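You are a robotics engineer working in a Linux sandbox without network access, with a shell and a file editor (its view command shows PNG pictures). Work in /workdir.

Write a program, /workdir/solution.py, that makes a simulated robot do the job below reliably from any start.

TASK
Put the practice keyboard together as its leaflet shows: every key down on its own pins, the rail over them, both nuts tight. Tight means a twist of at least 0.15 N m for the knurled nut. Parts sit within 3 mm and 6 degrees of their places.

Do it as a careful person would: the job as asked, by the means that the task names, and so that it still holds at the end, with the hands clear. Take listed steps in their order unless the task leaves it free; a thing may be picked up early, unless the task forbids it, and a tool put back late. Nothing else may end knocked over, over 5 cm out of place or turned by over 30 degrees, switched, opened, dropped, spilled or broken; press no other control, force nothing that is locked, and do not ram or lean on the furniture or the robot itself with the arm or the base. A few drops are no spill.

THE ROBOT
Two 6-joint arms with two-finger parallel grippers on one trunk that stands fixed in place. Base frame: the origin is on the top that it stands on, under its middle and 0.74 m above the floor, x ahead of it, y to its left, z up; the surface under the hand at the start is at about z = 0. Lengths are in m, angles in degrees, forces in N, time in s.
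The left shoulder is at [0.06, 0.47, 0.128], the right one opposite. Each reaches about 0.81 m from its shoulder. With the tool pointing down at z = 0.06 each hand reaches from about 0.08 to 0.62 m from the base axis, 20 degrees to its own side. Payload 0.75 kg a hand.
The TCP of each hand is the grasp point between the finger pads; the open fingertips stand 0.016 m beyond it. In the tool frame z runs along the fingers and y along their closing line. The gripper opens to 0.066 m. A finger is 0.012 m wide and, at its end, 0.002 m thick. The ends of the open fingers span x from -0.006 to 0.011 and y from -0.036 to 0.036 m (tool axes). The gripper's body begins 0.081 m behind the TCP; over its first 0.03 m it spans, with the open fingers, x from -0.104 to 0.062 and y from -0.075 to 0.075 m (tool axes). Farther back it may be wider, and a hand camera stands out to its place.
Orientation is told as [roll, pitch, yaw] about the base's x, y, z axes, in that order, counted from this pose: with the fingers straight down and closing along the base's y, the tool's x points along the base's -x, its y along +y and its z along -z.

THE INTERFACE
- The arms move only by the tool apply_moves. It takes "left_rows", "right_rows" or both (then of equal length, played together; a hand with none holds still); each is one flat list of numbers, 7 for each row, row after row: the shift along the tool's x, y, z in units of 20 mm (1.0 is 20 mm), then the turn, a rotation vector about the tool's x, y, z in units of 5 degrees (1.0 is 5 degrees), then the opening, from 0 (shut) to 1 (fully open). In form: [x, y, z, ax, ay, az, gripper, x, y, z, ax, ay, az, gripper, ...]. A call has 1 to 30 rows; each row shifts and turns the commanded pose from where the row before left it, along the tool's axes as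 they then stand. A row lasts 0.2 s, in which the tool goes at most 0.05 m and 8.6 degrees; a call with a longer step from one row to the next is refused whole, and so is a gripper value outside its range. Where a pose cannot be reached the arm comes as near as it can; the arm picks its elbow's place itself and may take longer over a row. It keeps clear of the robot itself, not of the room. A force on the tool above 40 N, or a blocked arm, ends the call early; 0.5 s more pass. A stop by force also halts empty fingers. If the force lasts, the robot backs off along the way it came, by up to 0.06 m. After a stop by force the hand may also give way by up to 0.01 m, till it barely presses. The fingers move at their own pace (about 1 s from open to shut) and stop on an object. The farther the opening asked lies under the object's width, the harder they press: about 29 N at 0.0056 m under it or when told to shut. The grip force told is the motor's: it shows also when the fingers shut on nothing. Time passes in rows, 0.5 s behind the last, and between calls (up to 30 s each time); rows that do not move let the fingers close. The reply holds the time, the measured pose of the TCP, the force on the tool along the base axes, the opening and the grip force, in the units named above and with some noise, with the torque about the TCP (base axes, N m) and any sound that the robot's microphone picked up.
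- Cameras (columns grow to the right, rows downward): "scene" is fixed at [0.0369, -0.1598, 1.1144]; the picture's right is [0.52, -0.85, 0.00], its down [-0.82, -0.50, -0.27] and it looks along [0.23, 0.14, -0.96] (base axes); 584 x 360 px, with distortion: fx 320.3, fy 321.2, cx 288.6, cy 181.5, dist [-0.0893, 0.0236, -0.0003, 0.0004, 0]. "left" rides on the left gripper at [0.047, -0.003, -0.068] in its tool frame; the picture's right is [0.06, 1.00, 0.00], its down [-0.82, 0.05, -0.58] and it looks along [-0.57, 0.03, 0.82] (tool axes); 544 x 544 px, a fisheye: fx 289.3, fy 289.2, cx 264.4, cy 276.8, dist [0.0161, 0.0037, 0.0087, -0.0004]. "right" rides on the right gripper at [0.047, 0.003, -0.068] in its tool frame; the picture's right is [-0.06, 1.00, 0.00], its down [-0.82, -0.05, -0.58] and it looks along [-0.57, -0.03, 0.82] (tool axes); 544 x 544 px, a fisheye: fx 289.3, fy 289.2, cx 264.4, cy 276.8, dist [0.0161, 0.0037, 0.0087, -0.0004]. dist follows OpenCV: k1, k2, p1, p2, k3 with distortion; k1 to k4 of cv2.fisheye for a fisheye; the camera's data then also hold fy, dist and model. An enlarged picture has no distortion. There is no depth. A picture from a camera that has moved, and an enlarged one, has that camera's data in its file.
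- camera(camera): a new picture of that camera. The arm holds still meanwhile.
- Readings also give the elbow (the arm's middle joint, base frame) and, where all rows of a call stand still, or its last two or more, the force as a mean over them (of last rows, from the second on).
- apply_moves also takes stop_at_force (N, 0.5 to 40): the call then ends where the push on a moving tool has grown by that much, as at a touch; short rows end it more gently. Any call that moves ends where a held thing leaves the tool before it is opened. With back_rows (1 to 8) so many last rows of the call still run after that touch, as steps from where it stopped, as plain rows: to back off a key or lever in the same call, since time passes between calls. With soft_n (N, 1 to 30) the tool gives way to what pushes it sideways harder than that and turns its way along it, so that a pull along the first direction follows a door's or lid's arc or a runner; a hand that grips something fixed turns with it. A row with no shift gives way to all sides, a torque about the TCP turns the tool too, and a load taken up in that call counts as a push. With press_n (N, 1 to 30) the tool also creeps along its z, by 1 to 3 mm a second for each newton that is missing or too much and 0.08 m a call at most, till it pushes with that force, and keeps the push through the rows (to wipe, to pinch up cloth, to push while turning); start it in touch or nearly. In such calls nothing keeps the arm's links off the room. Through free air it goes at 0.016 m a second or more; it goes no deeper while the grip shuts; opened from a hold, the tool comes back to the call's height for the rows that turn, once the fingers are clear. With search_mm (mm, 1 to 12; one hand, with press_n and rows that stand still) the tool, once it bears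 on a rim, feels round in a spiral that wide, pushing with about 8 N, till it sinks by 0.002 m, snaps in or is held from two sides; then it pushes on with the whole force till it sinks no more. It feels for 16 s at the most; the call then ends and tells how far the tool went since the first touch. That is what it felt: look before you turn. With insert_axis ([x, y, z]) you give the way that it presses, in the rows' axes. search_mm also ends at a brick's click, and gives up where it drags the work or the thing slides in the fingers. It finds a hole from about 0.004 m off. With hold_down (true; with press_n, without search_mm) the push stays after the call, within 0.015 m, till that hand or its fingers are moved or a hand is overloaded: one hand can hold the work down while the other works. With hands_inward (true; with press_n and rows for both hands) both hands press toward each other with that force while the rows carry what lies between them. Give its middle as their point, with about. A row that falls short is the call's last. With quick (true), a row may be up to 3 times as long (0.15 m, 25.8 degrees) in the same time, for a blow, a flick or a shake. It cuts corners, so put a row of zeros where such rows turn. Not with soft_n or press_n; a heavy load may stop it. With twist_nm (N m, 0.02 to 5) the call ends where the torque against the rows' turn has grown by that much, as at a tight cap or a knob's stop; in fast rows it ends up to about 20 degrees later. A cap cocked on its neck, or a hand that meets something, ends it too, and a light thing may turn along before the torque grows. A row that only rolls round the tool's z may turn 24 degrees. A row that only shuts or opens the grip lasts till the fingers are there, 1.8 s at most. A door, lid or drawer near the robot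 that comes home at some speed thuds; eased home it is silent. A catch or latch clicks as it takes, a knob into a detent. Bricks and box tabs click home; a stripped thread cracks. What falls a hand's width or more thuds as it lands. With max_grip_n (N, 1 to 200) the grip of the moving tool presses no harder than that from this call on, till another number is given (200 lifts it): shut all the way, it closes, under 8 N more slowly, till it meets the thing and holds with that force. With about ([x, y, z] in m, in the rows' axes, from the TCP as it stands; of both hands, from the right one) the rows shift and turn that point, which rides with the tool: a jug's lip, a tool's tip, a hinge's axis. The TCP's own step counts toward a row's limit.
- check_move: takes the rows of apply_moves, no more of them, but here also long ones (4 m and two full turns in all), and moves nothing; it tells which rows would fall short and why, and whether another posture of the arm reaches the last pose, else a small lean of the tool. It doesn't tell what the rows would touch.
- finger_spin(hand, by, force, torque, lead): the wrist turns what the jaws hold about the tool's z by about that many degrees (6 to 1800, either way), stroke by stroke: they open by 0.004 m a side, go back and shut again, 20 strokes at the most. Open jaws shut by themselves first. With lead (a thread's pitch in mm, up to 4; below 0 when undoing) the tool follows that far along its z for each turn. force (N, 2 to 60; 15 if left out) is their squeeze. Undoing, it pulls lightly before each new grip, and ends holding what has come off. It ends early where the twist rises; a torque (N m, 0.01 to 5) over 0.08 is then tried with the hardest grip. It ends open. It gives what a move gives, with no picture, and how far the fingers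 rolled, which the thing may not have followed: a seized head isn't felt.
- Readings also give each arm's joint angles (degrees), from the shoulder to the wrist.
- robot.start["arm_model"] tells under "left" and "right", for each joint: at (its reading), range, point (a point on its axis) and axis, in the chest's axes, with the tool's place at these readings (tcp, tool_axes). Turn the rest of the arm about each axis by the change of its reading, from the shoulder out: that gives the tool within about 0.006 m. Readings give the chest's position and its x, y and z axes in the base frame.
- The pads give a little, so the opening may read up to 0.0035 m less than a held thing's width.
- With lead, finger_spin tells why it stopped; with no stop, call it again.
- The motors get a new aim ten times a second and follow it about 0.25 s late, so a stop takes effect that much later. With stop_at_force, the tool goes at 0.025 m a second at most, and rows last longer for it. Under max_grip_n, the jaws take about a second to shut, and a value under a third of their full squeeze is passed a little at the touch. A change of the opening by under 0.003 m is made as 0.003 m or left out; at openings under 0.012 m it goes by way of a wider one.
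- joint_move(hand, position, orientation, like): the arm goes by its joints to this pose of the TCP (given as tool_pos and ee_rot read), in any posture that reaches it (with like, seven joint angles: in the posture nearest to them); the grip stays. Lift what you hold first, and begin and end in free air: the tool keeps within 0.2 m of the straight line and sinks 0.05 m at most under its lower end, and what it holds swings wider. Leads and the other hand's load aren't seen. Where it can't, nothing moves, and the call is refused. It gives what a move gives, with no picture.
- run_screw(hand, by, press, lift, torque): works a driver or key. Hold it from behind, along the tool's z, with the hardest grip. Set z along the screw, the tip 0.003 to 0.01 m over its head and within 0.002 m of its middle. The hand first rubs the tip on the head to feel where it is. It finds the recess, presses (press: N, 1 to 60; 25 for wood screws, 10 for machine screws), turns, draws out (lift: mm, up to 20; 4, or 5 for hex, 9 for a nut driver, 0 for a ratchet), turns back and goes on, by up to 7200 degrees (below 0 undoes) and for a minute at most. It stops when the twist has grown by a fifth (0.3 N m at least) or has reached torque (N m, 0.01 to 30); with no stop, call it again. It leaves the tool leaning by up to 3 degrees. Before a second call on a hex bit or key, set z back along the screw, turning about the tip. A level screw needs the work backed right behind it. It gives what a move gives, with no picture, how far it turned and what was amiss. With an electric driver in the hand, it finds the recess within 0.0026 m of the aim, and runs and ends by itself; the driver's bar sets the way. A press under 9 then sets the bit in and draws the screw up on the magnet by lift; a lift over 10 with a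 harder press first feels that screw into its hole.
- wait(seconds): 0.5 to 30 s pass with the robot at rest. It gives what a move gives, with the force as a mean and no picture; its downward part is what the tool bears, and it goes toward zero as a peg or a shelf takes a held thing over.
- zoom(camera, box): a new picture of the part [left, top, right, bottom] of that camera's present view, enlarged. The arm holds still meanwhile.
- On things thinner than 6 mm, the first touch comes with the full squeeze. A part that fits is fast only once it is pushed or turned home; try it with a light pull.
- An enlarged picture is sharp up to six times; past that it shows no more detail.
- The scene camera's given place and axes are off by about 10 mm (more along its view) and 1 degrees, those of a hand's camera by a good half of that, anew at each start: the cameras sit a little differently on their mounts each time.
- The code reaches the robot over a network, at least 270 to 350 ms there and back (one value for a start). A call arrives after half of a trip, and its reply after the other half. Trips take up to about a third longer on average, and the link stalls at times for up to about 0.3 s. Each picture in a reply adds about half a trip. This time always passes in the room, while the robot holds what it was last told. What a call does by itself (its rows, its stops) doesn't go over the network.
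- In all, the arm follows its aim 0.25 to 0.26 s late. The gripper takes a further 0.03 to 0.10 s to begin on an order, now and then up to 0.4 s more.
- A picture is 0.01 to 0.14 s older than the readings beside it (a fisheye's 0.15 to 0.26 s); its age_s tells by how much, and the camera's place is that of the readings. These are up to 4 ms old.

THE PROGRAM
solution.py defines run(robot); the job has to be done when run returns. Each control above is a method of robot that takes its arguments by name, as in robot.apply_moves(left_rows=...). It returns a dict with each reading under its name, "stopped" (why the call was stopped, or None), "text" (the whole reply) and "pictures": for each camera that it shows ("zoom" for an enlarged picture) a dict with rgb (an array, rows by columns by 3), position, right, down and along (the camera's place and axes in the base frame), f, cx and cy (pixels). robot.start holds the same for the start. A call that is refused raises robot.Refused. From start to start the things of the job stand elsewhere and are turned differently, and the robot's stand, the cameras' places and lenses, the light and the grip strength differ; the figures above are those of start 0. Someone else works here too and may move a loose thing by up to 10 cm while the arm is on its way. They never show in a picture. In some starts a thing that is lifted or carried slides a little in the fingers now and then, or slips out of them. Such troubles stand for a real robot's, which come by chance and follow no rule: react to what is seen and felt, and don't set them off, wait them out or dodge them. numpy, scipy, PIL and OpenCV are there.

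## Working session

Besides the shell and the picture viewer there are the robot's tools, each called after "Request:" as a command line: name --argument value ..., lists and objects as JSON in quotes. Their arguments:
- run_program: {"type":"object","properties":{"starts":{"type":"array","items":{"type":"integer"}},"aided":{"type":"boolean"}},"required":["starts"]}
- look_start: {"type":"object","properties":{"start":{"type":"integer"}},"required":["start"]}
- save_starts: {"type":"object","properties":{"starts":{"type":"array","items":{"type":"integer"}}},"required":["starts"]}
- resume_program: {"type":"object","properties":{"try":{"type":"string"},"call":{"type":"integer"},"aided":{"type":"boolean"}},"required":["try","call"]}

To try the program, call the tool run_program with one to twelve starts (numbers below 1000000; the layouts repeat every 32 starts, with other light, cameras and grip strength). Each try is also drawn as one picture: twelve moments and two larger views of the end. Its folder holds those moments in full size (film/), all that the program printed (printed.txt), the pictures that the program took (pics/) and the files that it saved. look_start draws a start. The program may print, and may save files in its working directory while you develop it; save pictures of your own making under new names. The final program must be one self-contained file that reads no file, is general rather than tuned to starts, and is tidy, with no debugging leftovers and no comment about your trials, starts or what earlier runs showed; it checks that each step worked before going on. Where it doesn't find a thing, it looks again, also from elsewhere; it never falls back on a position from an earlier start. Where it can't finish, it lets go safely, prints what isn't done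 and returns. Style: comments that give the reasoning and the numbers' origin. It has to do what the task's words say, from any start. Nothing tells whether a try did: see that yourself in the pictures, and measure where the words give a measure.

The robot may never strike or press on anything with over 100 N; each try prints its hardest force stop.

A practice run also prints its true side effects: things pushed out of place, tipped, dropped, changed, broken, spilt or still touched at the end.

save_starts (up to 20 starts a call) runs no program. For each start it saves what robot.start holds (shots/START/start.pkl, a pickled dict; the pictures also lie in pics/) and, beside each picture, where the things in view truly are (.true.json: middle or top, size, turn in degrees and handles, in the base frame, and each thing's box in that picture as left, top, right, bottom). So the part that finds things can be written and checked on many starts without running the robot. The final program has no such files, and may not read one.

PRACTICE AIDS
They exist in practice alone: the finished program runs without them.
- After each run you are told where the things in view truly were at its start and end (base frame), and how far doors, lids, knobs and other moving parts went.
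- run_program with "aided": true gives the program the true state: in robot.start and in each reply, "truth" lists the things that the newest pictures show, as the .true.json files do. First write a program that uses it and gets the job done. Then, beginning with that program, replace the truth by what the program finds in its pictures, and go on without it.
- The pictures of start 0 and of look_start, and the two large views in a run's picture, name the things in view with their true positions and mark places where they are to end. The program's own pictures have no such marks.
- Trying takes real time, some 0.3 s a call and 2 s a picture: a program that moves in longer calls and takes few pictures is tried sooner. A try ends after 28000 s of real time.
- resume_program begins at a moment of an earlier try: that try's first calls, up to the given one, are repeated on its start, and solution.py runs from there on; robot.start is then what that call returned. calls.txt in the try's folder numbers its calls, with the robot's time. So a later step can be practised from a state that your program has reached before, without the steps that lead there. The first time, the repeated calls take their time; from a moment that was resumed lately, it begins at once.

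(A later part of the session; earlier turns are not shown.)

```bash
cd /workdir; cat src/1_*.py src/2_*.py
```

```text
"""Puts the practice keyboard together: 13 keys, the rail, two nuts.

Lengths are in mm and angles in degrees throughout; a pose is a 4x4 matrix.
"""
from contextlib import suppress
from functools import lru_cache
from itertools import product

import cv2
import numpy as np
from scipy.optimize import least_squares
from scipy.spatial import ConvexHull
from scipy.spatial.transform import Rotation

RAD = np.pi / 180


# ---------------------------------------------------------------- poses

def shift(x=0., y=0., z=0.):
    T = np.eye(4)
    T[:3, 3] = x, y, z
    return T


def turn(axis, deg):
    i, j = {'x': (1, 2), 'y': (2, 0), 'z': (0, 1)}[axis]
    T = np.eye(4)
    T[i, i] = T[j, j] = np.cos(deg * RAD)
    T[j, i] = np.sin(deg * RAD)
    T[i, j] = -T[j, i]
    return T


def inv(T):
    U = np.eye(4)
    U[:3, :3] = T[:3, :3].T
    U[:3, 3] = -T[:3, :3].T @ T[:3, 3]
    return U


def nudge(v):
    """The pose with shift v[:3] and rotation vector v[3:]."""
    T = shift(*v[:3])
    T[:3, :3] = cv2.Rodrigues(np.asarray(v[3:], float) * RAD)[0]
    return T


def gap(A, B):
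    """Shift and rotation vector that lead from pose A to pose B, in A's axes."""
    T = inv(A) @ B
    return np.r_[T[:3, 3], Rotation.from_matrix(T[:3, :3]).as_rotvec() / RAD]


def moved(T, points):
    return np.asarray(points, float) @ T[:3, :3].T + T[:3, 3]


def unit(vectors):
    return vectors / np.linalg.norm(vectors, axis=-1, keepdims=True)


def yaw_of(T):
    return np.arctan2(T[1, 0], T[0, 0]) / RAD


def roll_of(T):
    """Which way up a part lies: 0 is upright, 90 and 270 are its sides."""
    return round(np.arctan2(-T[2, 0], T[2, 2]) / RAD / 90) % 4 * 90


def flat(x, y, yaw, z=0.):
    return shift(x, y, z) @ turn('z', yaw)


def levelled(T):
    return flat(*T[:2, 3], yaw_of(T))


def tool_pose(place, yaw=0., pitch=0., roll=0.):
    """Tool pose as the robot tells it: all angles zero is fingers straight down."""
    return flat(*place[:2], yaw, place[2]) @ turn('y', pitch) @ turn('x', roll) @ turn('y', 180)


# ---------------------------------------------------------------- kinematics
# Link sizes and joint ranges are those of robot.start["arm_model"]. The joints are
# waist, shoulder, elbow, forearm roll, wrist pitch and wrist roll.

SIGN = {'left': 1, 'right': -1}
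SHOULDER = {side: np.array([60, 470 * s, 128.1]) for side, s in SIGN.items()}
ELBOW_AHEAD, UPPER_ARM, FOREARM, HAND = 59.55, 300., 300., 199.7


def forward(side, q):
    return (shift(*SHOULDER[side]) @ turn('z', q[0]) @ turn('y', q[1]) @ shift(ELBOW_AHEAD, 0, UPPER_ARM)
            @ turn('y', q[2] - 90) @ shift(FOREARM) @ turn('x', q[3]) @ turn('y', q[4]) @ shift(HAND)
            @ turn('x', q[5]) @ turn('y', 90))


def inverse(side, T):
    """Joint angles with elbow up and wrist bent down. Beyond its length the arm comes out straight."""
    wrist = T[:3, 3] - HAND * T[:3, 2] - SHOULDER[side]
    upper = np.hypot(ELBOW_AHEAD, UPPER_ARM)
    far = np.clip(np.linalg.norm(wrist), 10, upper + FOREARM - 1e-6)
    lean = np.arctan2(ELBOW_AHEAD, UPPER_ARM) / RAD
    waist = np.arctan2(wrist[1], wrist[0]) / RAD
    shoulder = (np.arctan2(np.hypot(*wrist[:2]), wrist[2])
                - np.arccos((upper**2 + far**2 - FOREARM**2) / (2 * upper * far))) / RAD - lean
    elbow = 180 - np.arccos((upper**2 + FOREARM**2 - far**2) / (2 * upper * FOREARM)) / RAD + lean
    M = inv(turn('z', waist) @ turn('y', shoulder + elbow - 90)) @ T @ turn('y', -90)
    return np.array([waist, shoulder, elbow, np.arctan2(M[1, 0], -M[2, 0]) / RAD,
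                     np.arccos(np.clip(M[0, 0], -1, 1)) / RAD, np.arctan2(M[0, 1], M[0, 2]) / RAD])


# ---------------------------------------------------------------- models of the parts
# Sizes are measured on the kit. Colours are its usual RGB; only their ratios are used.

COLOUR = dict(table=(205, 135, 78), plate=(175, 110, 70), felt=(85, 135, 80), cloth=(170, 58, 62),
              wood=(245, 220, 150), ivory=(255, 255, 245), ebony=(58, 50, 47), lead=(150, 138, 115),
              steel=(215, 210, 205), chrome=(215, 210, 205), hole=(60, 35, 20), slate=(75, 75, 77),
              black=(25, 25, 25), unknown=(np.nan,) * 3,
              red=(245, 85, 75), orange=(255, 165, 75), yellow=(255, 235, 90), green=(115, 205, 85),
              teal=(70, 200, 180), blue=(85, 135, 220), purple=(185, 100, 200), pink=(255, 190, 210))
SHADE = 0.65        # light comes from above, so sides are this much darker
NOTES = ['red', 'orange', 'yellow', 'green', 'teal', 'blue', 'purple', 'pink']
KEYS = NOTES + ['sharp']


def box(colour, x, y, z):
    return colour, (x, y, z), False


def disc(colour, x, y, radius, z):
    return colour, ((x - radius, x + radius), (y - radius, y + radius), z), True


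def about(middle, width):
    return middle - width / 2, middle + width / 2


class Shape:
    """Boxes and upright discs, with points and directions sampled along their edges."""

    def __init__(self, parts, step=2.5):
        self.parts = parts
        self.colour = np.array([COLOUR[part[0]] for part in parts], float)
        # Chrome sides mirror the table.
        self.shaded = np.where([[part[0] == 'chrome'] for part in parts], COLOUR['table'], SHADE * self.colour)
        self.box = np.array([part[1] for part in parts], float)
        self.round = np.array([part[2] for part in parts])
        self.bounds = np.array([self.box[..., 0].min(0), self.box[..., 1].max(0)])
        self.middle, self.size = self.bounds.mean(0), self.bounds[1] - self.bounds[0]
        points, tangents = [], []
        for span, is_round in zip(self.box, self.round):
            size = span[:, 1] - span[:, 0]
            levels = span[2][int(size[2] < 2):]     # a thin layer has one outline only
            if is_round:
                a = np.linspace(0, 2 * np.pi, int(5 * size[0] / step) + 4, endpoint=False)
                rim = span[:2].mean(1) + size[0] / 2 * np.c_[np.cos(a), np.sin(a)]
                points += [np.c_[rim, z + 0 * a] for z in levels]
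                tangents += [np.c_[-np.sin(a), np.cos(a), 0 * a]] * len(levels)
                continue
            for axis in np.flatnonzero(size >= 3):
                along = np.linspace(*span[axis], max(2, int(size[axis] / step)) + 2)[1:-1]
                lines = [span[0], span[1], levels]
                lines[axis] = along
                points.append(np.stack(np.meshgrid(*lines), -1).reshape(-1, 3))
                tangents.append(np.tile(np.eye(3)[axis], (len(points[-1]), 1)))
        self.points, self.tangents = np.vstack(points), np.vstack(tangents)

    def distance(self, points):
        """How far each point is from the shape."""
        beyond = np.maximum(self.box[..., 0] - points[..., None, :], points[..., None, :] - self.box[..., 1])
        return np.linalg.norm(np.maximum(beyond, 0), axis=-1).min(-1)

    def lie(self, roll):
        """Its pose at rest on the table when rolled about its length: on the facet of its hull under its middle."""
        corners = [(x, y, z) for xs, ys, zs in self.box for x in xs for y in ys for z in zs]
        facets = ConvexHull(moved(turn('y', roll), corners)).equations
        facets = facets[facets[:, 2] < -0.5]
        *normal, offset = facets[np.argmin(facets @ turn('y', roll) @ np.r_[self.middle, 1] / facets[:, 2])]
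        return shift(z=-offset) @ nudge(np.r_[0, 0, 0, np.cross(normal, [0, 0, -1]) / RAD]) @ turn('y', roll)

    def cast(self, T, eye, rays):
        """Depth and colour where rays first meet the shape at pose T."""
        origin, rays = moved(inv(T), eye), rays @ T[:3, :3]
        with np.errstate(all='ignore'):
            t = (self.box - origin[:, None]).astype(np.float32) / rays[:, None, :, None].astype(np.float32)
            near, far = np.minimum(t[..., 0], t[..., 1]), np.maximum(t[..., 0], t[..., 1])
            enter, leave = near.max(2), far.min(2)
            spans = self.box[self.round]
            centre, radius = spans[:, :2].mean(2) - origin[:2], (spans[:, 0, 1] - spans[:, 0, 0]) / 2
            square = (rays[:, :2]**2).sum(1)[:, None]
            middle = rays[:, :2] @ centre.T / square
            half = np.sqrt(middle**2 - ((centre**2).sum(1) - radius**2) / square)
            enter[:, self.round] = np.maximum(enter[:, self.round], middle - half)
            leave[:, self.round] = np.minimum(leave[:, self.round], middle + half)
            enter = np.where((enter < leave) & (enter > 0), enter, np.inf)
            first = enter.argmin(1)
            depth, near = (a[np.arange(len(rays)), first] for a in (enter, near))
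            outward = (origin + depth[:, None] * rays - self.box[first].mean(2)) * [1, 1, 0]
            normal = np.where(depth[:, None] > near.max(1, keepdims=True), unit(outward),
                              -np.sign(rays) * np.eye(3)[near.argmax(1)])
        return depth, np.where(normal @ T[2, :3, None] > 0.5, self.colour[first], self.shaded[first])


def cast(scene, eye, rays):
    """Depth and colour where rays first meet a list of (shape, pose)."""
    depth, colour = np.full(len(rays), np.inf), np.full((len(rays), 3), np.nan)
    for shape, T in scene:
        with np.errstate(all='ignore'):     # only rays that meet the shape's bounding box are worth casting
            t = (shape.bounds - moved(inv(T), eye))[:, None] / (rays @ T[:3, :3])
        near = np.flatnonzero(np.maximum(np.minimum(*t).max(1), 0) < np.minimum(np.maximum(*t).min(1), depth))
        if len(near):
            d, c = shape.cast(T, eye, rays[near])
            nearer = d < depth[near]
            depth[near[nearer]], colour[near[nearer]] = d[nearer], c[nearer]
    return depth, colour


class Group:
    """A list of (shape, pose) that is matched and fitted as one shape."""

    def __init__(self, members):
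        self.members = members
        self.points = np.vstack([moved(T, shape.points[::2]) for shape, T in members])
        self.tangents = np.vstack([shape.tangents[::2] @ T[:3, :3].T for shape, T in members])
        self.bounds = np.array([self.points.min(0) - 1, self.points.max(0) + 1])

    def cast(self, T, eye, rays):
        return cast([(shape, T @ U) for shape, U in self.members], eye, rays)


# The bed's frame: origin under its middle, x to the player's right, y from the front to the back.
PLATE, STUD_X, STUD_Y, POST_TOP, STUD_TOP = 12., 108., 31.3, 49., 75.
PIN_Y, PIN_TOP, KEY_SEAT = 9.3, 46.3, 24.
HEAD_X = dict(zip(NOTES, -82.25 + 23.5 * np.arange(8)))
PIN_X = dict(zip(NOTES, (-86.95, -58.75, -30.55, -16.79, 10.07, 36.93, 63.79, 82.25)))
SHARP_X = (-72.85, -44.65, -3.36, 23.5, 50.36)
TAIL_WIDTH = dict(zip(NOTES, (13, 13, 13, 12.3, 12.3, 12.3, 12.3, 22.4)))

TABLE = Shape([box('table', (-2000, 2000), (-2000, 2000), (-20, 0))], step=1000)
BED = Shape([box('plate', (-120, 120), (-119, 119), (0, PLATE)),
             box('ivory', (-94, 94), (-117, -104), (PLATE, PLATE + 0.1)),
             box('felt', (-95, 95), (-95, -32.8), (PLATE, PLATE + 1)),
             box('cloth', (-95, 95), about(PIN_Y, 7.8), (PLATE, 23)),
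             box('felt', (-95, 95), (84.5, 107), (PLATE, 22.6))]
            + [box('plate', about(x, 20.5), about(STUD_Y, 25), (PLATE, POST_TOP)) for x in (-STUD_X, STUD_X)]
            + [disc('steel', x, STUD_Y, 3, (POST_TOP, STUD_TOP)) for x in (-STUD_X, STUD_X)]
            + [box(note, about(HEAD_X[note], 20), (-115.8, -105.1), (PLATE, PLATE + 0.2)) for note in NOTES])
# The three rows of pins, made wide enough not to get between the corners of a finger unnoticed.
PIN_ROWS = Shape([box('steel', (-90, 90), about(y, 14), (PLATE, top)) for y, top in ((-80.7, 29), (-40.7, 29), (PIN_Y, PIN_TOP))])


def white_key(note, dot):
    """A key's frame lies like the bed's, with its origin at the lower end of the balance hole."""
    x = HEAD_X[note] - PIN_X[note]
    head, tail = about(x, 22.4 + GLARE), about(0, TAIL_WIDTH[note] + GLARE)
    return Shape([box('wood', tail, (-62.5, 99.6), (0, WOOD)), box('wood', head, (-111.9, -62.5), (0, WOOD)),
                  box('ivory', tail, (-62.5, -8.3), (WOOD, IVORY)), box('ivory', head, (-111.9, -62.5), (WOOD, IVORY)),
                  disc(dot, x, DOT_Y, 7.9, (IVORY, IVORY + 0.1)), disc('lead', 0, 84.7, 4.3, (WOOD, WOOD + 0.1)), HOLE])


GLARE = 0.3     # pale things look this much wider than they are, and dark ones narrower
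WOOD, IVORY, EBONY, DOT_Y = 15.5, 16.9, 27.4, -94.9
HOLE = box('hole', (-2.2, 2.2), (-3.5, 2.2), (WOOD, WOOD + 0.1))
ANY_WHITE = white_key('orange', 'ivory')     # the D's head is in the middle of where the others' are
SHAPES = {note: white_key(note, note) for note in NOTES}
SHAPES['sharp'] = Shape([box('wood', about(0, 11.5 + GLARE), (-61, 99.6), (0, WOOD)),
                         box('ebony', about(0, 10), (-60.6, -9.3), (WOOD, EBONY)),
                         disc('lead', 0, 84.7, 3.8, (WOOD, WOOD + 0.1)), HOLE])
SHAPES['rail'] = Shape([box('slate', about(0, 22 - GLARE), about(0, 240 - GLARE), (0, 12))]
                       + [disc('black', 0, y, 3.85, (12, 12.1)) for y in (-STUD_X, STUD_X)])
SHAPES['nut'] = Shape([disc('chrome', 0, 0, 8, (0, 4)), disc('chrome', 0, 0, 12.5, (4, 14)),
                       disc('hole', 0, 0, 3, (-0.1, 14.1))], step=1.5)


def fingers(opening):
    """The fingers in the tool's frame, as steps that widen, and draw apart, toward the gripper's body."""
    steps = [((-6, 7), (0, 4), (6, 16)), ((-8, 10), (0, 9), (-6, 6)), ((-10, 13), (1, 14), (-18, -6)),
             ((-12, 17), (2.5, 20), (-32, -18)), ((-14, 20), (4, 24), (-46, -32)), ((-16, 16), (6, 60), (-80, -46)),
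             ((16, 28), (11, 60), (-80, -46))]
    return Shape([box('unknown', x, sorted(s * (opening / 2 + np.array(y))), z) for x, y, z in steps for s in (-1, 1)]
                 + [box('unknown', (-104, 30), (-75, 75), (-111, -75))], step=20)


# ---------------------------------------------------------------- pictures

class View:
    """A fisheye or enlarged picture with the camera's pose, and the fingers that stand in its way."""

    def __init__(self, picture, arm, q):
        self.rgb = np.asarray(picture['rgb'], np.float32)
        self.size = np.array(self.rgb.shape[1::-1])
        self.focal = np.array([picture['f'], picture.get('fy', picture['f'])])
        self.centre = np.array([picture['cx'], picture['cy']])
        self.fisheye = picture['dist'] if picture.get('model') == 'fisheye' else None
        self.arm, self.q, self.fingers = arm, q, fingers(arm.width)
        self.renewed()

    def renewed(self):
        """The view with its place reckoned from the arm's errors as they are known now."""
        self.pose, self.tool = self.arm.true_camera(self.q, self.arm.errors), self.arm.true_tool(self.q, self.arm.errors)
        return self

    def bend(self, angle):
        return angle * np.polyval(np.r_[self.fisheye[::-1], 1], angle**2)

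    def project(self, points):
        X = moved(inv(self.pose), points)
        if self.fisheye is None:
            return self.centre + self.focal * X[..., :2] / np.maximum(X[..., 2:], 1e-3)
        r = np.linalg.norm(X[..., :2], axis=-1, keepdims=True) + 1e-9
        return self.centre + self.focal * X[..., :2] / r * self.bend(np.minimum(np.arctan2(r, X[..., 2:]), 1.6))

    def rays(self, pixels):
        m = (pixels - self.centre) / self.focal
        r = np.linalg.norm(m, axis=1, keepdims=True) + 1e-9
        angles = np.linspace(0, 1.6, 400)
        angle = np.arctan(r) if self.fisheye is None else np.interp(r, self.bend(angles), angles)
        return np.c_[m / r * np.sin(angle), np.cos(angle)] @ self.pose[:3, :3].T

    def inside(self, pixels, margin=4):
        ok = ((pixels >= margin) & (pixels <= self.size - 1 - margin)).all(-1)
        # The fisheye's corners are black beyond a circle of 300 pixels.
        return ok if self.fisheye is None else ok & (np.linalg.norm(pixels - self.centre, axis=-1) < 300 - margin)

    def at(self, pixels):
        pixels = pixels.astype(np.float32)
        return cv2.remap(self.rgb, pixels[..., 0], pixels[..., 1], cv2.INTER_LINEAR, borderMode=cv2.BORDER_REPLICATE)

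    def expect(self, scene, pixels):
        """Depth and colour that a list of (shape, pose) would give at these pixels."""
        return cast(scene + [(self.fingers, self.tool)], self.pose[:3, 3], self.rays(pixels))


def contrast(a, b):
    """Relative colour step from b to a. Brightness counts for a third only, as shadows change it."""
    step = 2 * (a - b) / (a + b + 20)
    return step - 0.65 * step.mean(-1, keepdims=True)


def find_edges(view, shape, T, others, reach):
    """For each visible edge point, the four best colour steps within reach across the edge."""
    points = moved(T, shape.points)
    pixels = view.project(points)
    distance = np.linalg.norm(points - view.pose[:3, 3], axis=1)
    scene = [(shape, T)] + others + [(TABLE, np.eye(4))]
    index = np.flatnonzero(view.inside(pixels))
    index = index[view.expect(scene, pixels[index])[0] > distance[index] - 0.8]
    points, pixels, scale = points[index], pixels[index], view.focal[0] / distance[index]
    tangent = view.project(points + shape.tangents[index] @ T[:3, :3].T) - pixels
    length = np.linalg.norm(tangent, axis=1)
    tangent /= length[:, None] + 1e-9
    normal = tangent[:, ::-1] * [1, -1]
    wanted = contrast(view.expect(scene, pixels + 1.5 * normal)[1], view.expect(scene, pixels - 1.5 * normal)[1])
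    strength = np.linalg.norm(wanted, axis=1)
    usable = (strength > 0.15) & (length > 0.3 * scale)
    if usable.sum() < 8:
        return None
    index, pixels, tangent, normal, wanted, strength, scale = (
        a[usable] for a in (index, pixels, tangent, normal, wanted, strength, scale))

    span = int(np.clip(reach * np.median(scale), 3, 60))
    across = np.arange(-span - 3, span + 3.01, 0.5)
    line = pixels[:, None] + across[:, None] * normal[:, None]
    profile = sum(view.at(line + k * tangent[:, None]) for k in (-1.5, -0.5, 0.5, 1.5)) / 4
    seen = contrast(profile[:, 11:-1], profile[:, 1:-11])
    alike = (seen * wanted[:, None]).sum(2) / strength[:, None]
    cosine = alike / (np.linalg.norm(seen, axis=2) + 0.02)
    score = np.clip(1.5 * alike / strength[:, None], 0, 1) * np.clip((cosine - 0.5) / 0.35, 0, 1)
    # The edge lies where the slope peaks; a parabola through three samples places it between them.
    slope = np.linalg.norm(profile[:, 7:-3] - profile[:, 3:-7], axis=2)
    a, b, c = slope[:, :-2], slope[:, 1:-1], slope[:, 2:]
    score *= (b >= a) & (b > c) & view.inside(line[:, 6:-6], 2)
    offset = across[6:-6] + 0.25 * np.clip((a - c) / np.minimum(a - 2 * b + c, -1e-6), -1, 1)
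    best = np.argsort(-score * np.exp(-0.3 * (offset / span)**2), axis=1)[:, :4]
    return (shape.points[index], pixels, normal, scale,
            np.take_along_axis(offset, best, 1), np.take_along_axis(score, best, 1))


def fit(views, shape, guess, spread, others=(), reaches=(8, 3, 1.2), centre=(0, 0, 0)):
    """Lays a shape's edges on those in some pictures, starting from a guess.

    spread holds the guess's standard deviations at the shape's point centre: across, along, up, and the turns about these.
    Returns the pose, the share of the edge points that were found, the pose's information matrix, and the points' number.
    """
    spread = np.array(spread, float)[[2, 1, 0, 5, 4, 3] if roll_of(guess) % 180 else slice(6)]
    lever = np.eye(6)
    lever[:3, 3:] = np.cross(np.eye(3), centre).T * RAD
    T, prior = guess, lever.T @ np.diag(1 / spread**2) @ lever
    for reach in reaches:
        edges = [(view, found) for view in views if (found := find_edges(view, shape, T, list(others), reach))]
        if not edges:
            return guess, 0., prior, 0
        pixels, normal, scale, offset, score = (np.concatenate(a) for a in zip(*(found[1:] for _, found in edges)))

        def across(U):
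            seen = np.concatenate([view.project(moved(U, found[0])) for view, found in edges])
            return ((seen - pixels) * normal).sum(1)

        for blur in np.geomspace(reach / 2, reach / 5, 6):
            now = across(T)
            J = np.stack([(across(T @ nudge(d)) - now) / 0.02 for d in 0.02 * np.eye(6)], 1)
            sigma = np.hypot(blur * scale, 0.6)
            miss = offset - now[:, None]
            vote = score * np.exp(-0.5 * (miss / sigma[:, None])**2)
            support = vote.sum(1)
            # Neighbouring points share their errors, so six of them count as one.
            weight = support / (support + 0.15) / sigma**2 / 6
            information = prior + J.T @ (J * weight[:, None])
            pull = J.T @ (weight * (vote * miss).sum(1) / (support + 1e-9)) - prior @ gap(guess, T)
            T = T @ nudge(np.linalg.solve(information, pull))
    return T, np.mean(support > 0.3), information, len(support)
```

```bash
cd /workdir; cat src/3_*.py src/4_*.py
```

```text
# ---------------------------------------------------------------- one arm

# The cameras' places on the grippers as the robot gives them.
MOUNT = {'left': nudge([47, -2.74, -68.1, -28.09, -26.46, 83.63]),
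         'right': nudge([47, 2.74, -68.1, -26.88, -28.54, 90.21])}
WIDE = 66.
TIP = 16.       # the fingertips stand this far beyond the TCP
SIDEWAYS = np.array([True, False, False, True, False, True])    # joints that rest while the tool goes straight down
STICK = np.array([0.08, 0.1, 0.1, 0.2, 0.1, 0.25])              # a joint doesn't follow smaller changes
CLOSE = np.array([0.07, 0.3, 0.45, 0.15, 0.4, 0.22])            # sideways, each of these is worth half a millimetre
LOOSEN = np.array([0.7, 1., 0.8, 0.7, 0.7, 0.7])                # a move this long surely frees a joint that sticks
EASE = (0.5, 0.2, 0.05, 0.)
LAG_LIMITS = [-1., -3.5, -2.5, -1.2, -2., -1.2], [1., 1.2, 2., 1.2, 2., 1.2]


class Trouble(Exception):
    """A step didn't work, so things have to be looked at anew."""


class Arm:
    """Moves one arm and takes its pictures, with the errors of its joints and camera taken out."""

    def __init__(self, robot, side):
        self.robot, self.side = robot, side
        self.errors = np.zeros(15)      # six joint offsets, the camera's mount, the arm's base
        self.opening = WIDE
        # How far each joint trails its command when it moves down (first row) or up.
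        self.lag = np.array([[-0.1, -1.6, -0.85, -0.2, -0.2, -0.25], [0.1, -0.25, 0., 0.2, 0.2, 0.25]])
        self.note(robot.start)
        self.command, self.adrift = self.q, False
        # The place given with a picture differs from the readings by a fixed shift.
        self.picture_shift = (1000 * np.array(robot.start['pictures'][side]['position'])
                              - (forward(side, self.q) @ MOUNT[side])[:3, 3])

    def note(self, reply):
        self.reply = reply
        roll, pitch, yaw = reply[self.side + '_ee_rot']
        self.q = inverse(self.side, tool_pose(1000 * np.array(reply[self.side + '_tool_pos']), yaw, pitch, roll))
        self.width = 1000 * reply[self.side + '_opening']

    def true_tool(self, q, errors):
        return shift(*errors[12:]) @ forward(self.side, q + errors[:6])

    def true_camera(self, q, errors):
        return self.true_tool(q, errors) @ MOUNT[self.side] @ nudge(errors[6:12])

    @property
    def tool(self):
        return self.true_tool(self.q, self.errors)

    def joints_for(self, T):
        return inverse(self.side, shift(*-self.errors[12:]) @ T) - self.errors[:6]

    def rows(self, start, end):
        """(row, joint angles after it) for the way between two commands, halved until each step is allowed."""
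        step = gap(forward(self.side, start), forward(self.side, end)).round(7)
        # A row may go 50 mm and 8.6 degrees, or roll by 24, and is given in units of 20 mm and 5 degrees.
        most = 22 if abs(step[:5]).max() < 1e-6 else 8
        if np.linalg.norm(step[:3]) < 45 and np.linalg.norm(step[3:]) < most:
            return [([*(step[:3] / 20).tolist(), *(step[3:] / 5).tolist(), self.opening / WIDE], end)]
        return self.rows(start, (start + end) / 2) + self.rows((start + end) / 2, end)

    def play(self, commands, **options):
        """Runs through a list of commanded joint angles."""
        steps = [step for start, end in zip([self.command, *commands], commands) for step in self.rows(start, end)]
        for first in range(0, len(steps), 30):
            rows, ends = zip(*steps[first:first + 30])
            self.note(self.robot.apply_moves(**{self.side + '_rows': sum(rows, [])}, **options))
            self.command = ends[-1]
            # Soft joints trail by 20 mm and 4 degrees at most. Beyond that, the arm has been kept from going there.
            off = gap(forward(self.side, self.command), forward(self.side, self.q))
            if self.reply['stopped'] or np.linalg.norm(off[:3]) > 35 or np.linalg.norm(off[3:]) > 8:
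                self.command, self.adrift = self.q, True
                raise Trouble(self.reply['stopped'] or 'the arm did not follow')

    def follow(self, path, free=True, **options):
        """Goes through a list of joint angles, each joint's command leading by its lag."""
        commands, rest, lead = [], self.q, self.command - self.q
        way, run = np.zeros(6), np.zeros(6)
        for q in path:
            step = q - rest
            moving = (abs(step) > STICK) | (step * way > 0)
            run = np.where(moving, step + run * (step * way > 0), run)
            way, rest = np.sign(run), np.where(moving, q, rest)
            lead = np.where(moving, self.lag[(way > 0).astype(int), np.arange(6)], lead)
            commands.append(rest + lead)
        self.play(commands, **options)
        # What a joint is still short of after a real move, it gets as more lead the next time it goes that way.
        real = (abs(run) > 0.8 * LOOSEN) & free
        self.lag[(way > 0).astype(int)[real], real] += 0.4 * np.clip(rest - self.q, -1, 1)[real]
        self.lag = np.clip(self.lag, *LAG_LIMITS)

    def trace(self, poses, **options):
        """Moves as from the first pose through the others, but from where it stands, so that idle joints rest."""
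        goals = np.array([self.joints_for(T) for T in poses])
        self.follow(self.q + goals - goals[0], False, **options)

    def line(self, q, T, pace=30.):
        """Joint angles along a straight way from q to T. The tool turns as the joints do, so within their range."""
        start, goal = self.true_tool(q, self.errors), self.joints_for(T)
        count = int(max(np.linalg.norm(T[:3, 3] - start[:3, 3]) / pace, abs(goal - q).max() / 5)) + 1
        path = []
        for share in np.arange(1, count + 1) / count:
            U = self.true_tool(q + share * (goal - q), self.errors)
            U[:3, 3] = start[:3, 3] + share * (T[:3, 3] - start[:3, 3])
            between = self.joints_for(U)
            path.append(between if between[2] > 25 else q + share * (goal - q))
        return path

    def go(self, T, pace=30., first=(), free=True):
        """A straight move, after the joint angles in first. It ends gently, so the joints stop where they should."""
        path = [self.q, *first]
        *path, goal = path + self.line(path[-1], T, pace)
        self.follow(path[1:] + [goal + s * (path[-1] - goal) for s in EASE], free)

    def settle(self, T, slack=1.):
        """Comes down to T afresh until all joints are close to it; small corrections would only stick and slip."""
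        goal = self.joints_for(T)
        back = self.joints_for(shift(z=8) @ T) - goal
        # On a stretched arm the shoulder hardly has to move for that. It is then lifted all the same.
        back[1] = min(back[1], -LOOSEN[1])
        back = np.where(SIDEWAYS | (back > 0), 1, -1) * np.maximum(abs(back), LOOSEN)
        for attempt in range(10):
            off = abs(self.q - goal) > slack * CLOSE
            # The longer it takes, the more it will do that the joints' errors just cancel at the fingertips.
            miss = moved(self.tool, [0, 0, TIP]) - moved(T, [0, 0, TIP])
            if abs(miss[2]) < 2.5 and (not off.any() or np.hypot(*miss[:2]) < 0.2 * slack * attempt):
                break
            self.follow([np.where(off | ~SIDEWAYS, goal + s * back, self.q) for s in (1, 1, *EASE)])

    def anchor(self):
        """Rows only shift the commanded pose, which the robot also changes by itself. A joint move sets it anew."""
        T = forward(self.side, self.command)
        angles = Rotation.from_matrix((T @ turn('y', 180))[:3, :3]).as_euler('xyz', degrees=True)
        before = self.q  # DBG
        try:  # DBG
            self.note(self.robot.joint_move(hand=self.side, position=(T[:3, 3] / 1000).tolist(), orientation=angles.tolist(), like=list(self.reply[self.side + '_joint angles'])))  # DBG
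            self.adrift = False  # DBG
            if abs(self.q - before).max() > 0.3: print('   anchor', self.side, self.q - before)  # DBG
        except self.robot.Refused as e: print('ANCHOR refused', e)  # DBG
        return  # DBG
        with suppress(self.robot.Refused):
            self.note(self.robot.joint_move(hand=self.side, position=(T[:3, 3] / 1000).tolist(), orientation=angles.tolist(),
                                            like=list(self.reply[self.side + '_joint angles'])))
            self.adrift = False

    def grip(self, opening):
        self.opening = opening
        self.play([self.command])

    def lift(self, height, pace=15.):
        self.go(shift(z=height) @ self.tool, pace)
        if self.adrift:
            self.anchor()

    def view(self, picture):
        """The joints creep after a move, so their angles are taken from the picture's own place."""
        given = shift(*(1000 * np.array(picture['position']) - self.picture_shift))
        given[:3, :3] = Rotation.from_matrix(np.c_[picture['right'], picture['down'], picture['along']]).as_matrix()
        return View(picture, self, inverse(self.side, given @ inv(MOUNT[self.side])))

    def look(self):
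        return self.view(self.robot.camera(camera=self.side)['pictures'][self.side])


# ---------------------------------------------------------------- finding things from above

CELL = 2.
GRID = np.stack(np.meshgrid(np.arange(-100, 760, CELL), np.arange(-800, 800, CELL), indexing='ij'), -1)


def table_colour(view):
    """The brown that fills most of a picture. Colours are taken relative to it, which cancels the light."""
    r, g, b = (pixels := view.rgb[::4, ::4].reshape(-1, 3)).T
    brown = pixels[(g > 0.52 * r) & (g < 0.82 * r) & (b < 0.8 * g) & (r > 70)]
    return np.percentile(brown, 60, axis=0) if len(brown) > 200 else np.array(COLOUR['table'], float)


def from_above(view, height):
    """The picture laid on a level plane, and how steeply it sees each cell (0: not at all)."""
    points = np.dstack([GRID, np.full(GRID.shape[:2], height)])
    pixels = view.project(points)
    coarse = np.stack(np.meshgrid(*[np.arange(2., n, 4) for n in view.size]), -1)
    hidden = np.isfinite(view.expect([], coarse.reshape(-1, 2))[0]).reshape(coarse.shape[:2])
    hidden = cv2.dilate(hidden.astype(np.uint8), np.ones((5, 5)))
    hidden = cv2.remap(hidden, *(pixels / 4).astype(np.float32).transpose(2, 0, 1), cv2.INTER_NEAREST)
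    rays = view.pose[:3, 3] - points
    steep = rays[..., 2] / np.linalg.norm(rays, axis=2)
    return view.at(pixels) / table_colour(view), steep * (view.inside(pixels) & (hidden == 0) & (steep > 0.4))


def mosaic(views, height):
    """Each cell from the view that sees it most steeply; unseen cells pass for bare table."""
    image, best = np.ones(GRID.shape[:2] + (3,), np.float32), np.zeros(GRID.shape[:2])
    for view in views:
        colours, steep = from_above(view, height)
        better = steep > best
        image[better], best[better] = colours[better], steep[better]
    return image


def tint(relative):
    """Two colour ratios, which shadows leave alone, and a little of the brightness. Bare table gives zeros."""
    red, green, blue = np.moveaxis(np.log(relative + 0.02), -1, 0)
    # Limited to ivory's values, or a few cells of bright colour would outweigh a whole key.
    return np.dstack([2 * (green - red), blue - red, 0.4 * green]).clip(-1, 1).astype(np.float32)


def template(shape):
    """A shape's tint from above with a rim of table, and where the first cell is in the shape's frame."""
    low, high = shape.bounds[:, :2]
    rim = 10
    x, y = (np.arange(a - rim, b + rim + 1, CELL) for a, b in zip(low, high))
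    eye = np.array([0.01, 0.01, 5000])
    rays = np.stack(np.meshgrid(x, y, 0, indexing='ij'), -1).reshape(-1, 3) - eye
    depth, colour = shape.cast(np.eye(4), eye, rays / eye[2])
    colour = np.where(np.isfinite(depth)[:, None], colour / COLOUR['table'], 1)
    return cv2.blur(tint(colour.reshape(len(x), len(y), 3)), (2, 2)), np.array([x[0], y[0]]) - CELL / 2


def matches(image, shape, count=1, step=4):
    """Where an upright shape best matches a mosaic: (correlation, pose), the best first."""
    pattern, corner = template(shape)
    seen = np.argwhere((image != 1).any(2))
    outline = cv2.convexHull(seen.astype(np.int32))[:, 0] * CELL + GRID[0, 0]
    # A little noise keeps the faint grain of the table from matching anything.
    image = tint(image) + np.random.default_rng(0).normal(0, 0.06, image.shape).astype(np.float32)
    found = []
    for yaw in range(0, 360, step):
        R = turn('z', yaw)[:2, :2]
        low, high = (outline @ R).min(0) - 30, (outline @ R).max(0) + 30
        size = np.maximum((high - low) / CELL, pattern.shape[:2]).astype(int)
        warp = np.c_[R[::-1, ::-1], ((R @ low - GRID[0, 0]) / CELL)[::-1]]
        turned = cv2.warpAffine(image, warp, tuple(size[::-1]), flags=cv2.INTER_LINEAR | cv2.WARP_INVERSE_MAP,
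                                borderMode=cv2.BORDER_REPLICATE)
        score = cv2.matchTemplate(turned, pattern, cv2.TM_CCOEFF_NORMED)
        peaks = np.argwhere((score == cv2.dilate(score, np.ones((9, 9)))) & (score > 0.35))
        found += [(score[tuple(cell)], flat(*R @ (low + CELL * cell - corner), yaw)) for cell in peaks]
    best = []
    for score, T in sorted(found, key=lambda match: -match[0]):
        if len(best) < count and all(shape.distance(moved(inv(U) @ T, shape.middle)) > 6 for _, U in best):
            best.append((score, T))
    return best


def end_for_end(shape, T):
    middle = moved(T, shape.middle)
    return shift(*middle) @ turn('z', 180) @ shift(*-middle) @ T


def erase(image, scene):
    """Paints known things out of a mosaic, so that they can't be taken for others."""
    for shape, T in scene:
        (x0, y0, z0), (x1, y1, z1) = shape.bounds + [[-4], [4]]
        corners = moved(T, [(x, y, z) for x in (x0, x1) for y in (y0, y1) for z in (z0, z1)])
        cells = np.rint((corners[:, :2] - GRID[0, 0]) / CELL).astype(np.int32)
        cv2.fillConvexPoly(image, cv2.convexHull(cells[:, ::-1].copy()), (1.001,) * 3)


def best_views(views, shape, T, count):
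    """The views that show the most of a shape, and from the closest."""
    def worth(view):
        points = moved(T, shape.points[::10])
        pixels = view.project(points)
        seen = view.inside(pixels) & np.isinf(view.expect([], pixels)[0])
        return np.sum(seen / np.linalg.norm(points - view.pose[:3, 3], axis=1)**2)

    return sorted(views, key=worth, reverse=True)[:count]


def dot_likeness(views, note, T):
    """Cosine between a note's colour and that of a key's dot, both as steps from the white beside it.

    A dot that doesn't show tells nothing, and gets a middling value.
    """
    angles = np.arange(16) * np.pi / 8
    ring, x = np.c_[np.cos(angles), np.sin(angles), 0 * angles], HEAD_X[note] - PIN_X[note]
    # The letter takes up the dot's inner 5 mm.
    rings = moved(T, [6.3 * ring + (x, DOT_Y, IVORY), 5 * ring + (x, DOT_Y + 20, IVORY)])
    for view in sorted(views, key=lambda view: np.linalg.norm(view.pose[:3, 3] - rings[0, 0])):
        pixels = view.project(rings)
        if (unit(view.pose[:3, 3] - rings[0, 0]) @ T[:3, 2] > 0.45 and view.inside(pixels).all()
                and np.isinf(view.expect([], pixels.reshape(-1, 2))[0]).all()):
            seen = contrast(*np.median(view.at(pixels), 1))
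            return seen @ unit(contrast(np.array(COLOUR[note]), np.array(COLOUR['ivory']))) / (np.linalg.norm(seen) + 0.02)
    return 0.7


def pivoted(angle):
    """A turn about the line between the pads, in the tool's frame."""
    return shift(z=TIP / 2) @ turn('y', angle) @ shift(z=-TIP / 2)


def tracked(before, view, pose):
    """A key's pose in the hand, from how its hole and its lead have shifted since an earlier picture. None: unmoved.

    The camera rides with the hand, so unlike the key's outline this doesn't depend on what lies behind it.
    """
    strips = [[[(x, middle + y, WOOD) for y in np.arange(-12, 12, 0.4)] for x in (-1.5, 0, 1.5)] for middle in (-4, 84)]

    def slopes(view, poses):
        pixels = view.project(np.array([moved(view.tool @ T, strips) for T in poses]))
        colours = np.log(view.at(pixels.reshape(-1, 60, 2)) + 20).reshape(-1, 2, 3, 60, 3).mean(2)
        return colours[:, :, 3:] - colours[:, :, :-3]

    motions = np.array([(0, 0), *product(np.arange(-35, 35, 0.5), np.arange(-4, 4, 0.4))])
    poses = [pivoted(angle) @ pose @ shift(y=slide) for angle, slide in motions]
    old, new = slopes(before, [pose]), slopes(view, poses)
    # 1 is a perfect match. A lead that is lost in the glare gives 0 everywhere.
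    alike = 2 * (old * new).sum((2, 3)) / ((old**2 + new**2).sum((2, 3)) + 0.1)
    best = np.argmax(alike.sum(1) - abs(motions) @ [0.01, 0.08] - 0.15 * motions.any(1))
    print('   track', motions[best], alike[best], alike[0])  # DBG
    return poses[best] if best and alike[0, 0] < 0.88 else None


def slot_filled(views, T):
    """Between its neighbours a sharp has few clear edges. It is there if its tail is as pale as theirs."""
    points, shares = moved(T, [[(x, y, WOOD) for y in range(10, 75, 4)] for x in (-13, 0, 13)]), []
    for view in views:
        pixels = view.project(points)
        shows = (view.inside(pixels) & np.isinf(view.expect([], pixels.reshape(-1, 2))[0]).reshape(3, -1))
        left, tail, right = view.at(pixels).sum(2) * shows
        if (shows := shows[1] & (shows[0] | shows[2])).sum() > 4:
            shares.append(np.median(tail[shows] / np.maximum(left, right)[shows]))
    print('  slot', np.array(shares))  # DBG
    return min(shares, default=0) > 0.75


# ---------------------------------------------------------------- finding things that lie anyhow

def unexplained(view, scene, shape):
    """For every second pixel: how much better a shape's colours suit it than the known scene's (-1 to 1), and depth."""
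    pixels = np.stack(np.meshgrid(*[np.arange(0., n, 2) for n in view.size]), -1)
    depth, colour = view.expect(scene + [(TABLE, np.eye(4))], pixels.reshape(-1, 2))
    seen = tint(view.at(pixels) / table_colour(view))
    known = tint(np.nan_to_num(colour / COLOUR['table'], nan=1).reshape(seen.shape))
    # The known scene may be off by two pixels.
    misfit = np.min([np.linalg.norm(seen - np.roll(known, off, (0, 1)), axis=2) for off in product((-1, 0, 1), repeat=2)], 0)
    palette = shape.colour[np.ptp(shape.box[:, :2], axis=2).max(1) > 20]
    palette = tint(np.r_[palette, SHADE * palette][None] / COLOUR['table'])
    gain = np.clip((misfit - np.linalg.norm(seen[:, :, None] - palette, axis=3).min(2)) / 0.3, -1, 1)
    gain = cv2.GaussianBlur(gain, (0, 0), 1.5)
    # A patch far larger than the shape (a leaflet, the room) tells nothing. A stick fills a third of this window.
    crowd = cv2.blur(np.maximum(gain, 0), (41, 41)) * (1.4 if shape.size[1] > 50 else 3.5)
    return np.minimum(gain, np.maximum(gain - crowd, 0)), depth.reshape(gain.shape)


def axes(views, scene, shape, allowed, count):
    """Frames whose y lies along a stretch as long as the shape that all views show as unexplained."""
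    maps, random = [unexplained(view, scene, shape) for view in views], np.random.default_rng(0)

    def evidence(points):
        total, seen = 0, 0
        for view, (gain, depth) in zip(views, maps):
            pixels = view.project(points)
            cells = tuple(np.moveaxis(np.clip(pixels / 2, 0, view.size // 2 - 1).round().astype(int), -1, 0)[::-1])
            shows = view.inside(pixels) & (np.linalg.norm(points - view.pose[:3, 3], axis=-1) < np.minimum(depth[cells] - 4, 450))
            total, seen = total + shows * gain[cells], seen + shows
        return total / np.maximum(seen, 3)

    seeds = np.zeros((0, 3))
    for view, (gain, _) in zip(views, maps):
        rays = view.rays(2. * random.permutation(np.argwhere(gain > 0.2)).repeat(4, 0)[:30000, ::-1])
        points = view.pose[:3, 3] + rays * (random.uniform(4, 85, (len(rays), 1)) - view.pose[2, 3]) / rays[:, 2:]
        points = points[evidence(points) > 0.2]
        seeds = np.r_[seeds, points[allowed(points)]]
    length, found = shape.size[1] - 10, []
    while len(found) < count and len(seeds):
        # Lines through pairs of seeds are bred for a few rounds: the best 40 get 25 jittered offspring each.
        middle, other = random.choice(seeds, (2, 5000))
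        way = other - middle + random.normal(0, 1, middle.shape)
        middle = middle + way / 2 * (length > 50)
        for spread in (6, 4, 3, 2, 1, 0):
            way = unit(way)
            line = middle[:, None] + np.linspace(-0.5, 0.5, 21)[:, None] * length * way[:, None]
            score = evidence(line)
            for T in found:
                score[(abs(moved(inv(T), line)) < (14, length / 2 + 10, 14)).all(-1)] = 0
            score = score.mean(1) - (line[..., 2].min(1) < 4) - (abs(way[:, 2]) > 0.4)
            middle, way = (a[np.argsort(-score)[:40]].repeat(25, 0) for a in (middle, way))
            middle += spread * (random.normal(0, 0.6, way.shape) + way * random.normal(0, length / 60, (len(way), 1)))
            way += random.normal(0, spread / length, way.shape)
        (x, y, z), middle = way[0], middle[0]
        if length < 50:
            middle = np.mean([middle, *seeds[np.linalg.norm(seeds - middle, axis=1) < 18]], 0)
        found.append(shift(*middle) @ turn('z', np.arctan2(-x, y) / RAD) @ turn('x', np.arcsin(z) / RAD))
        seeds = seeds[(abs(moved(inv(found[-1]), seeds)) > (18, length / 2 + 10, 18)).any(1)]
    return found
```

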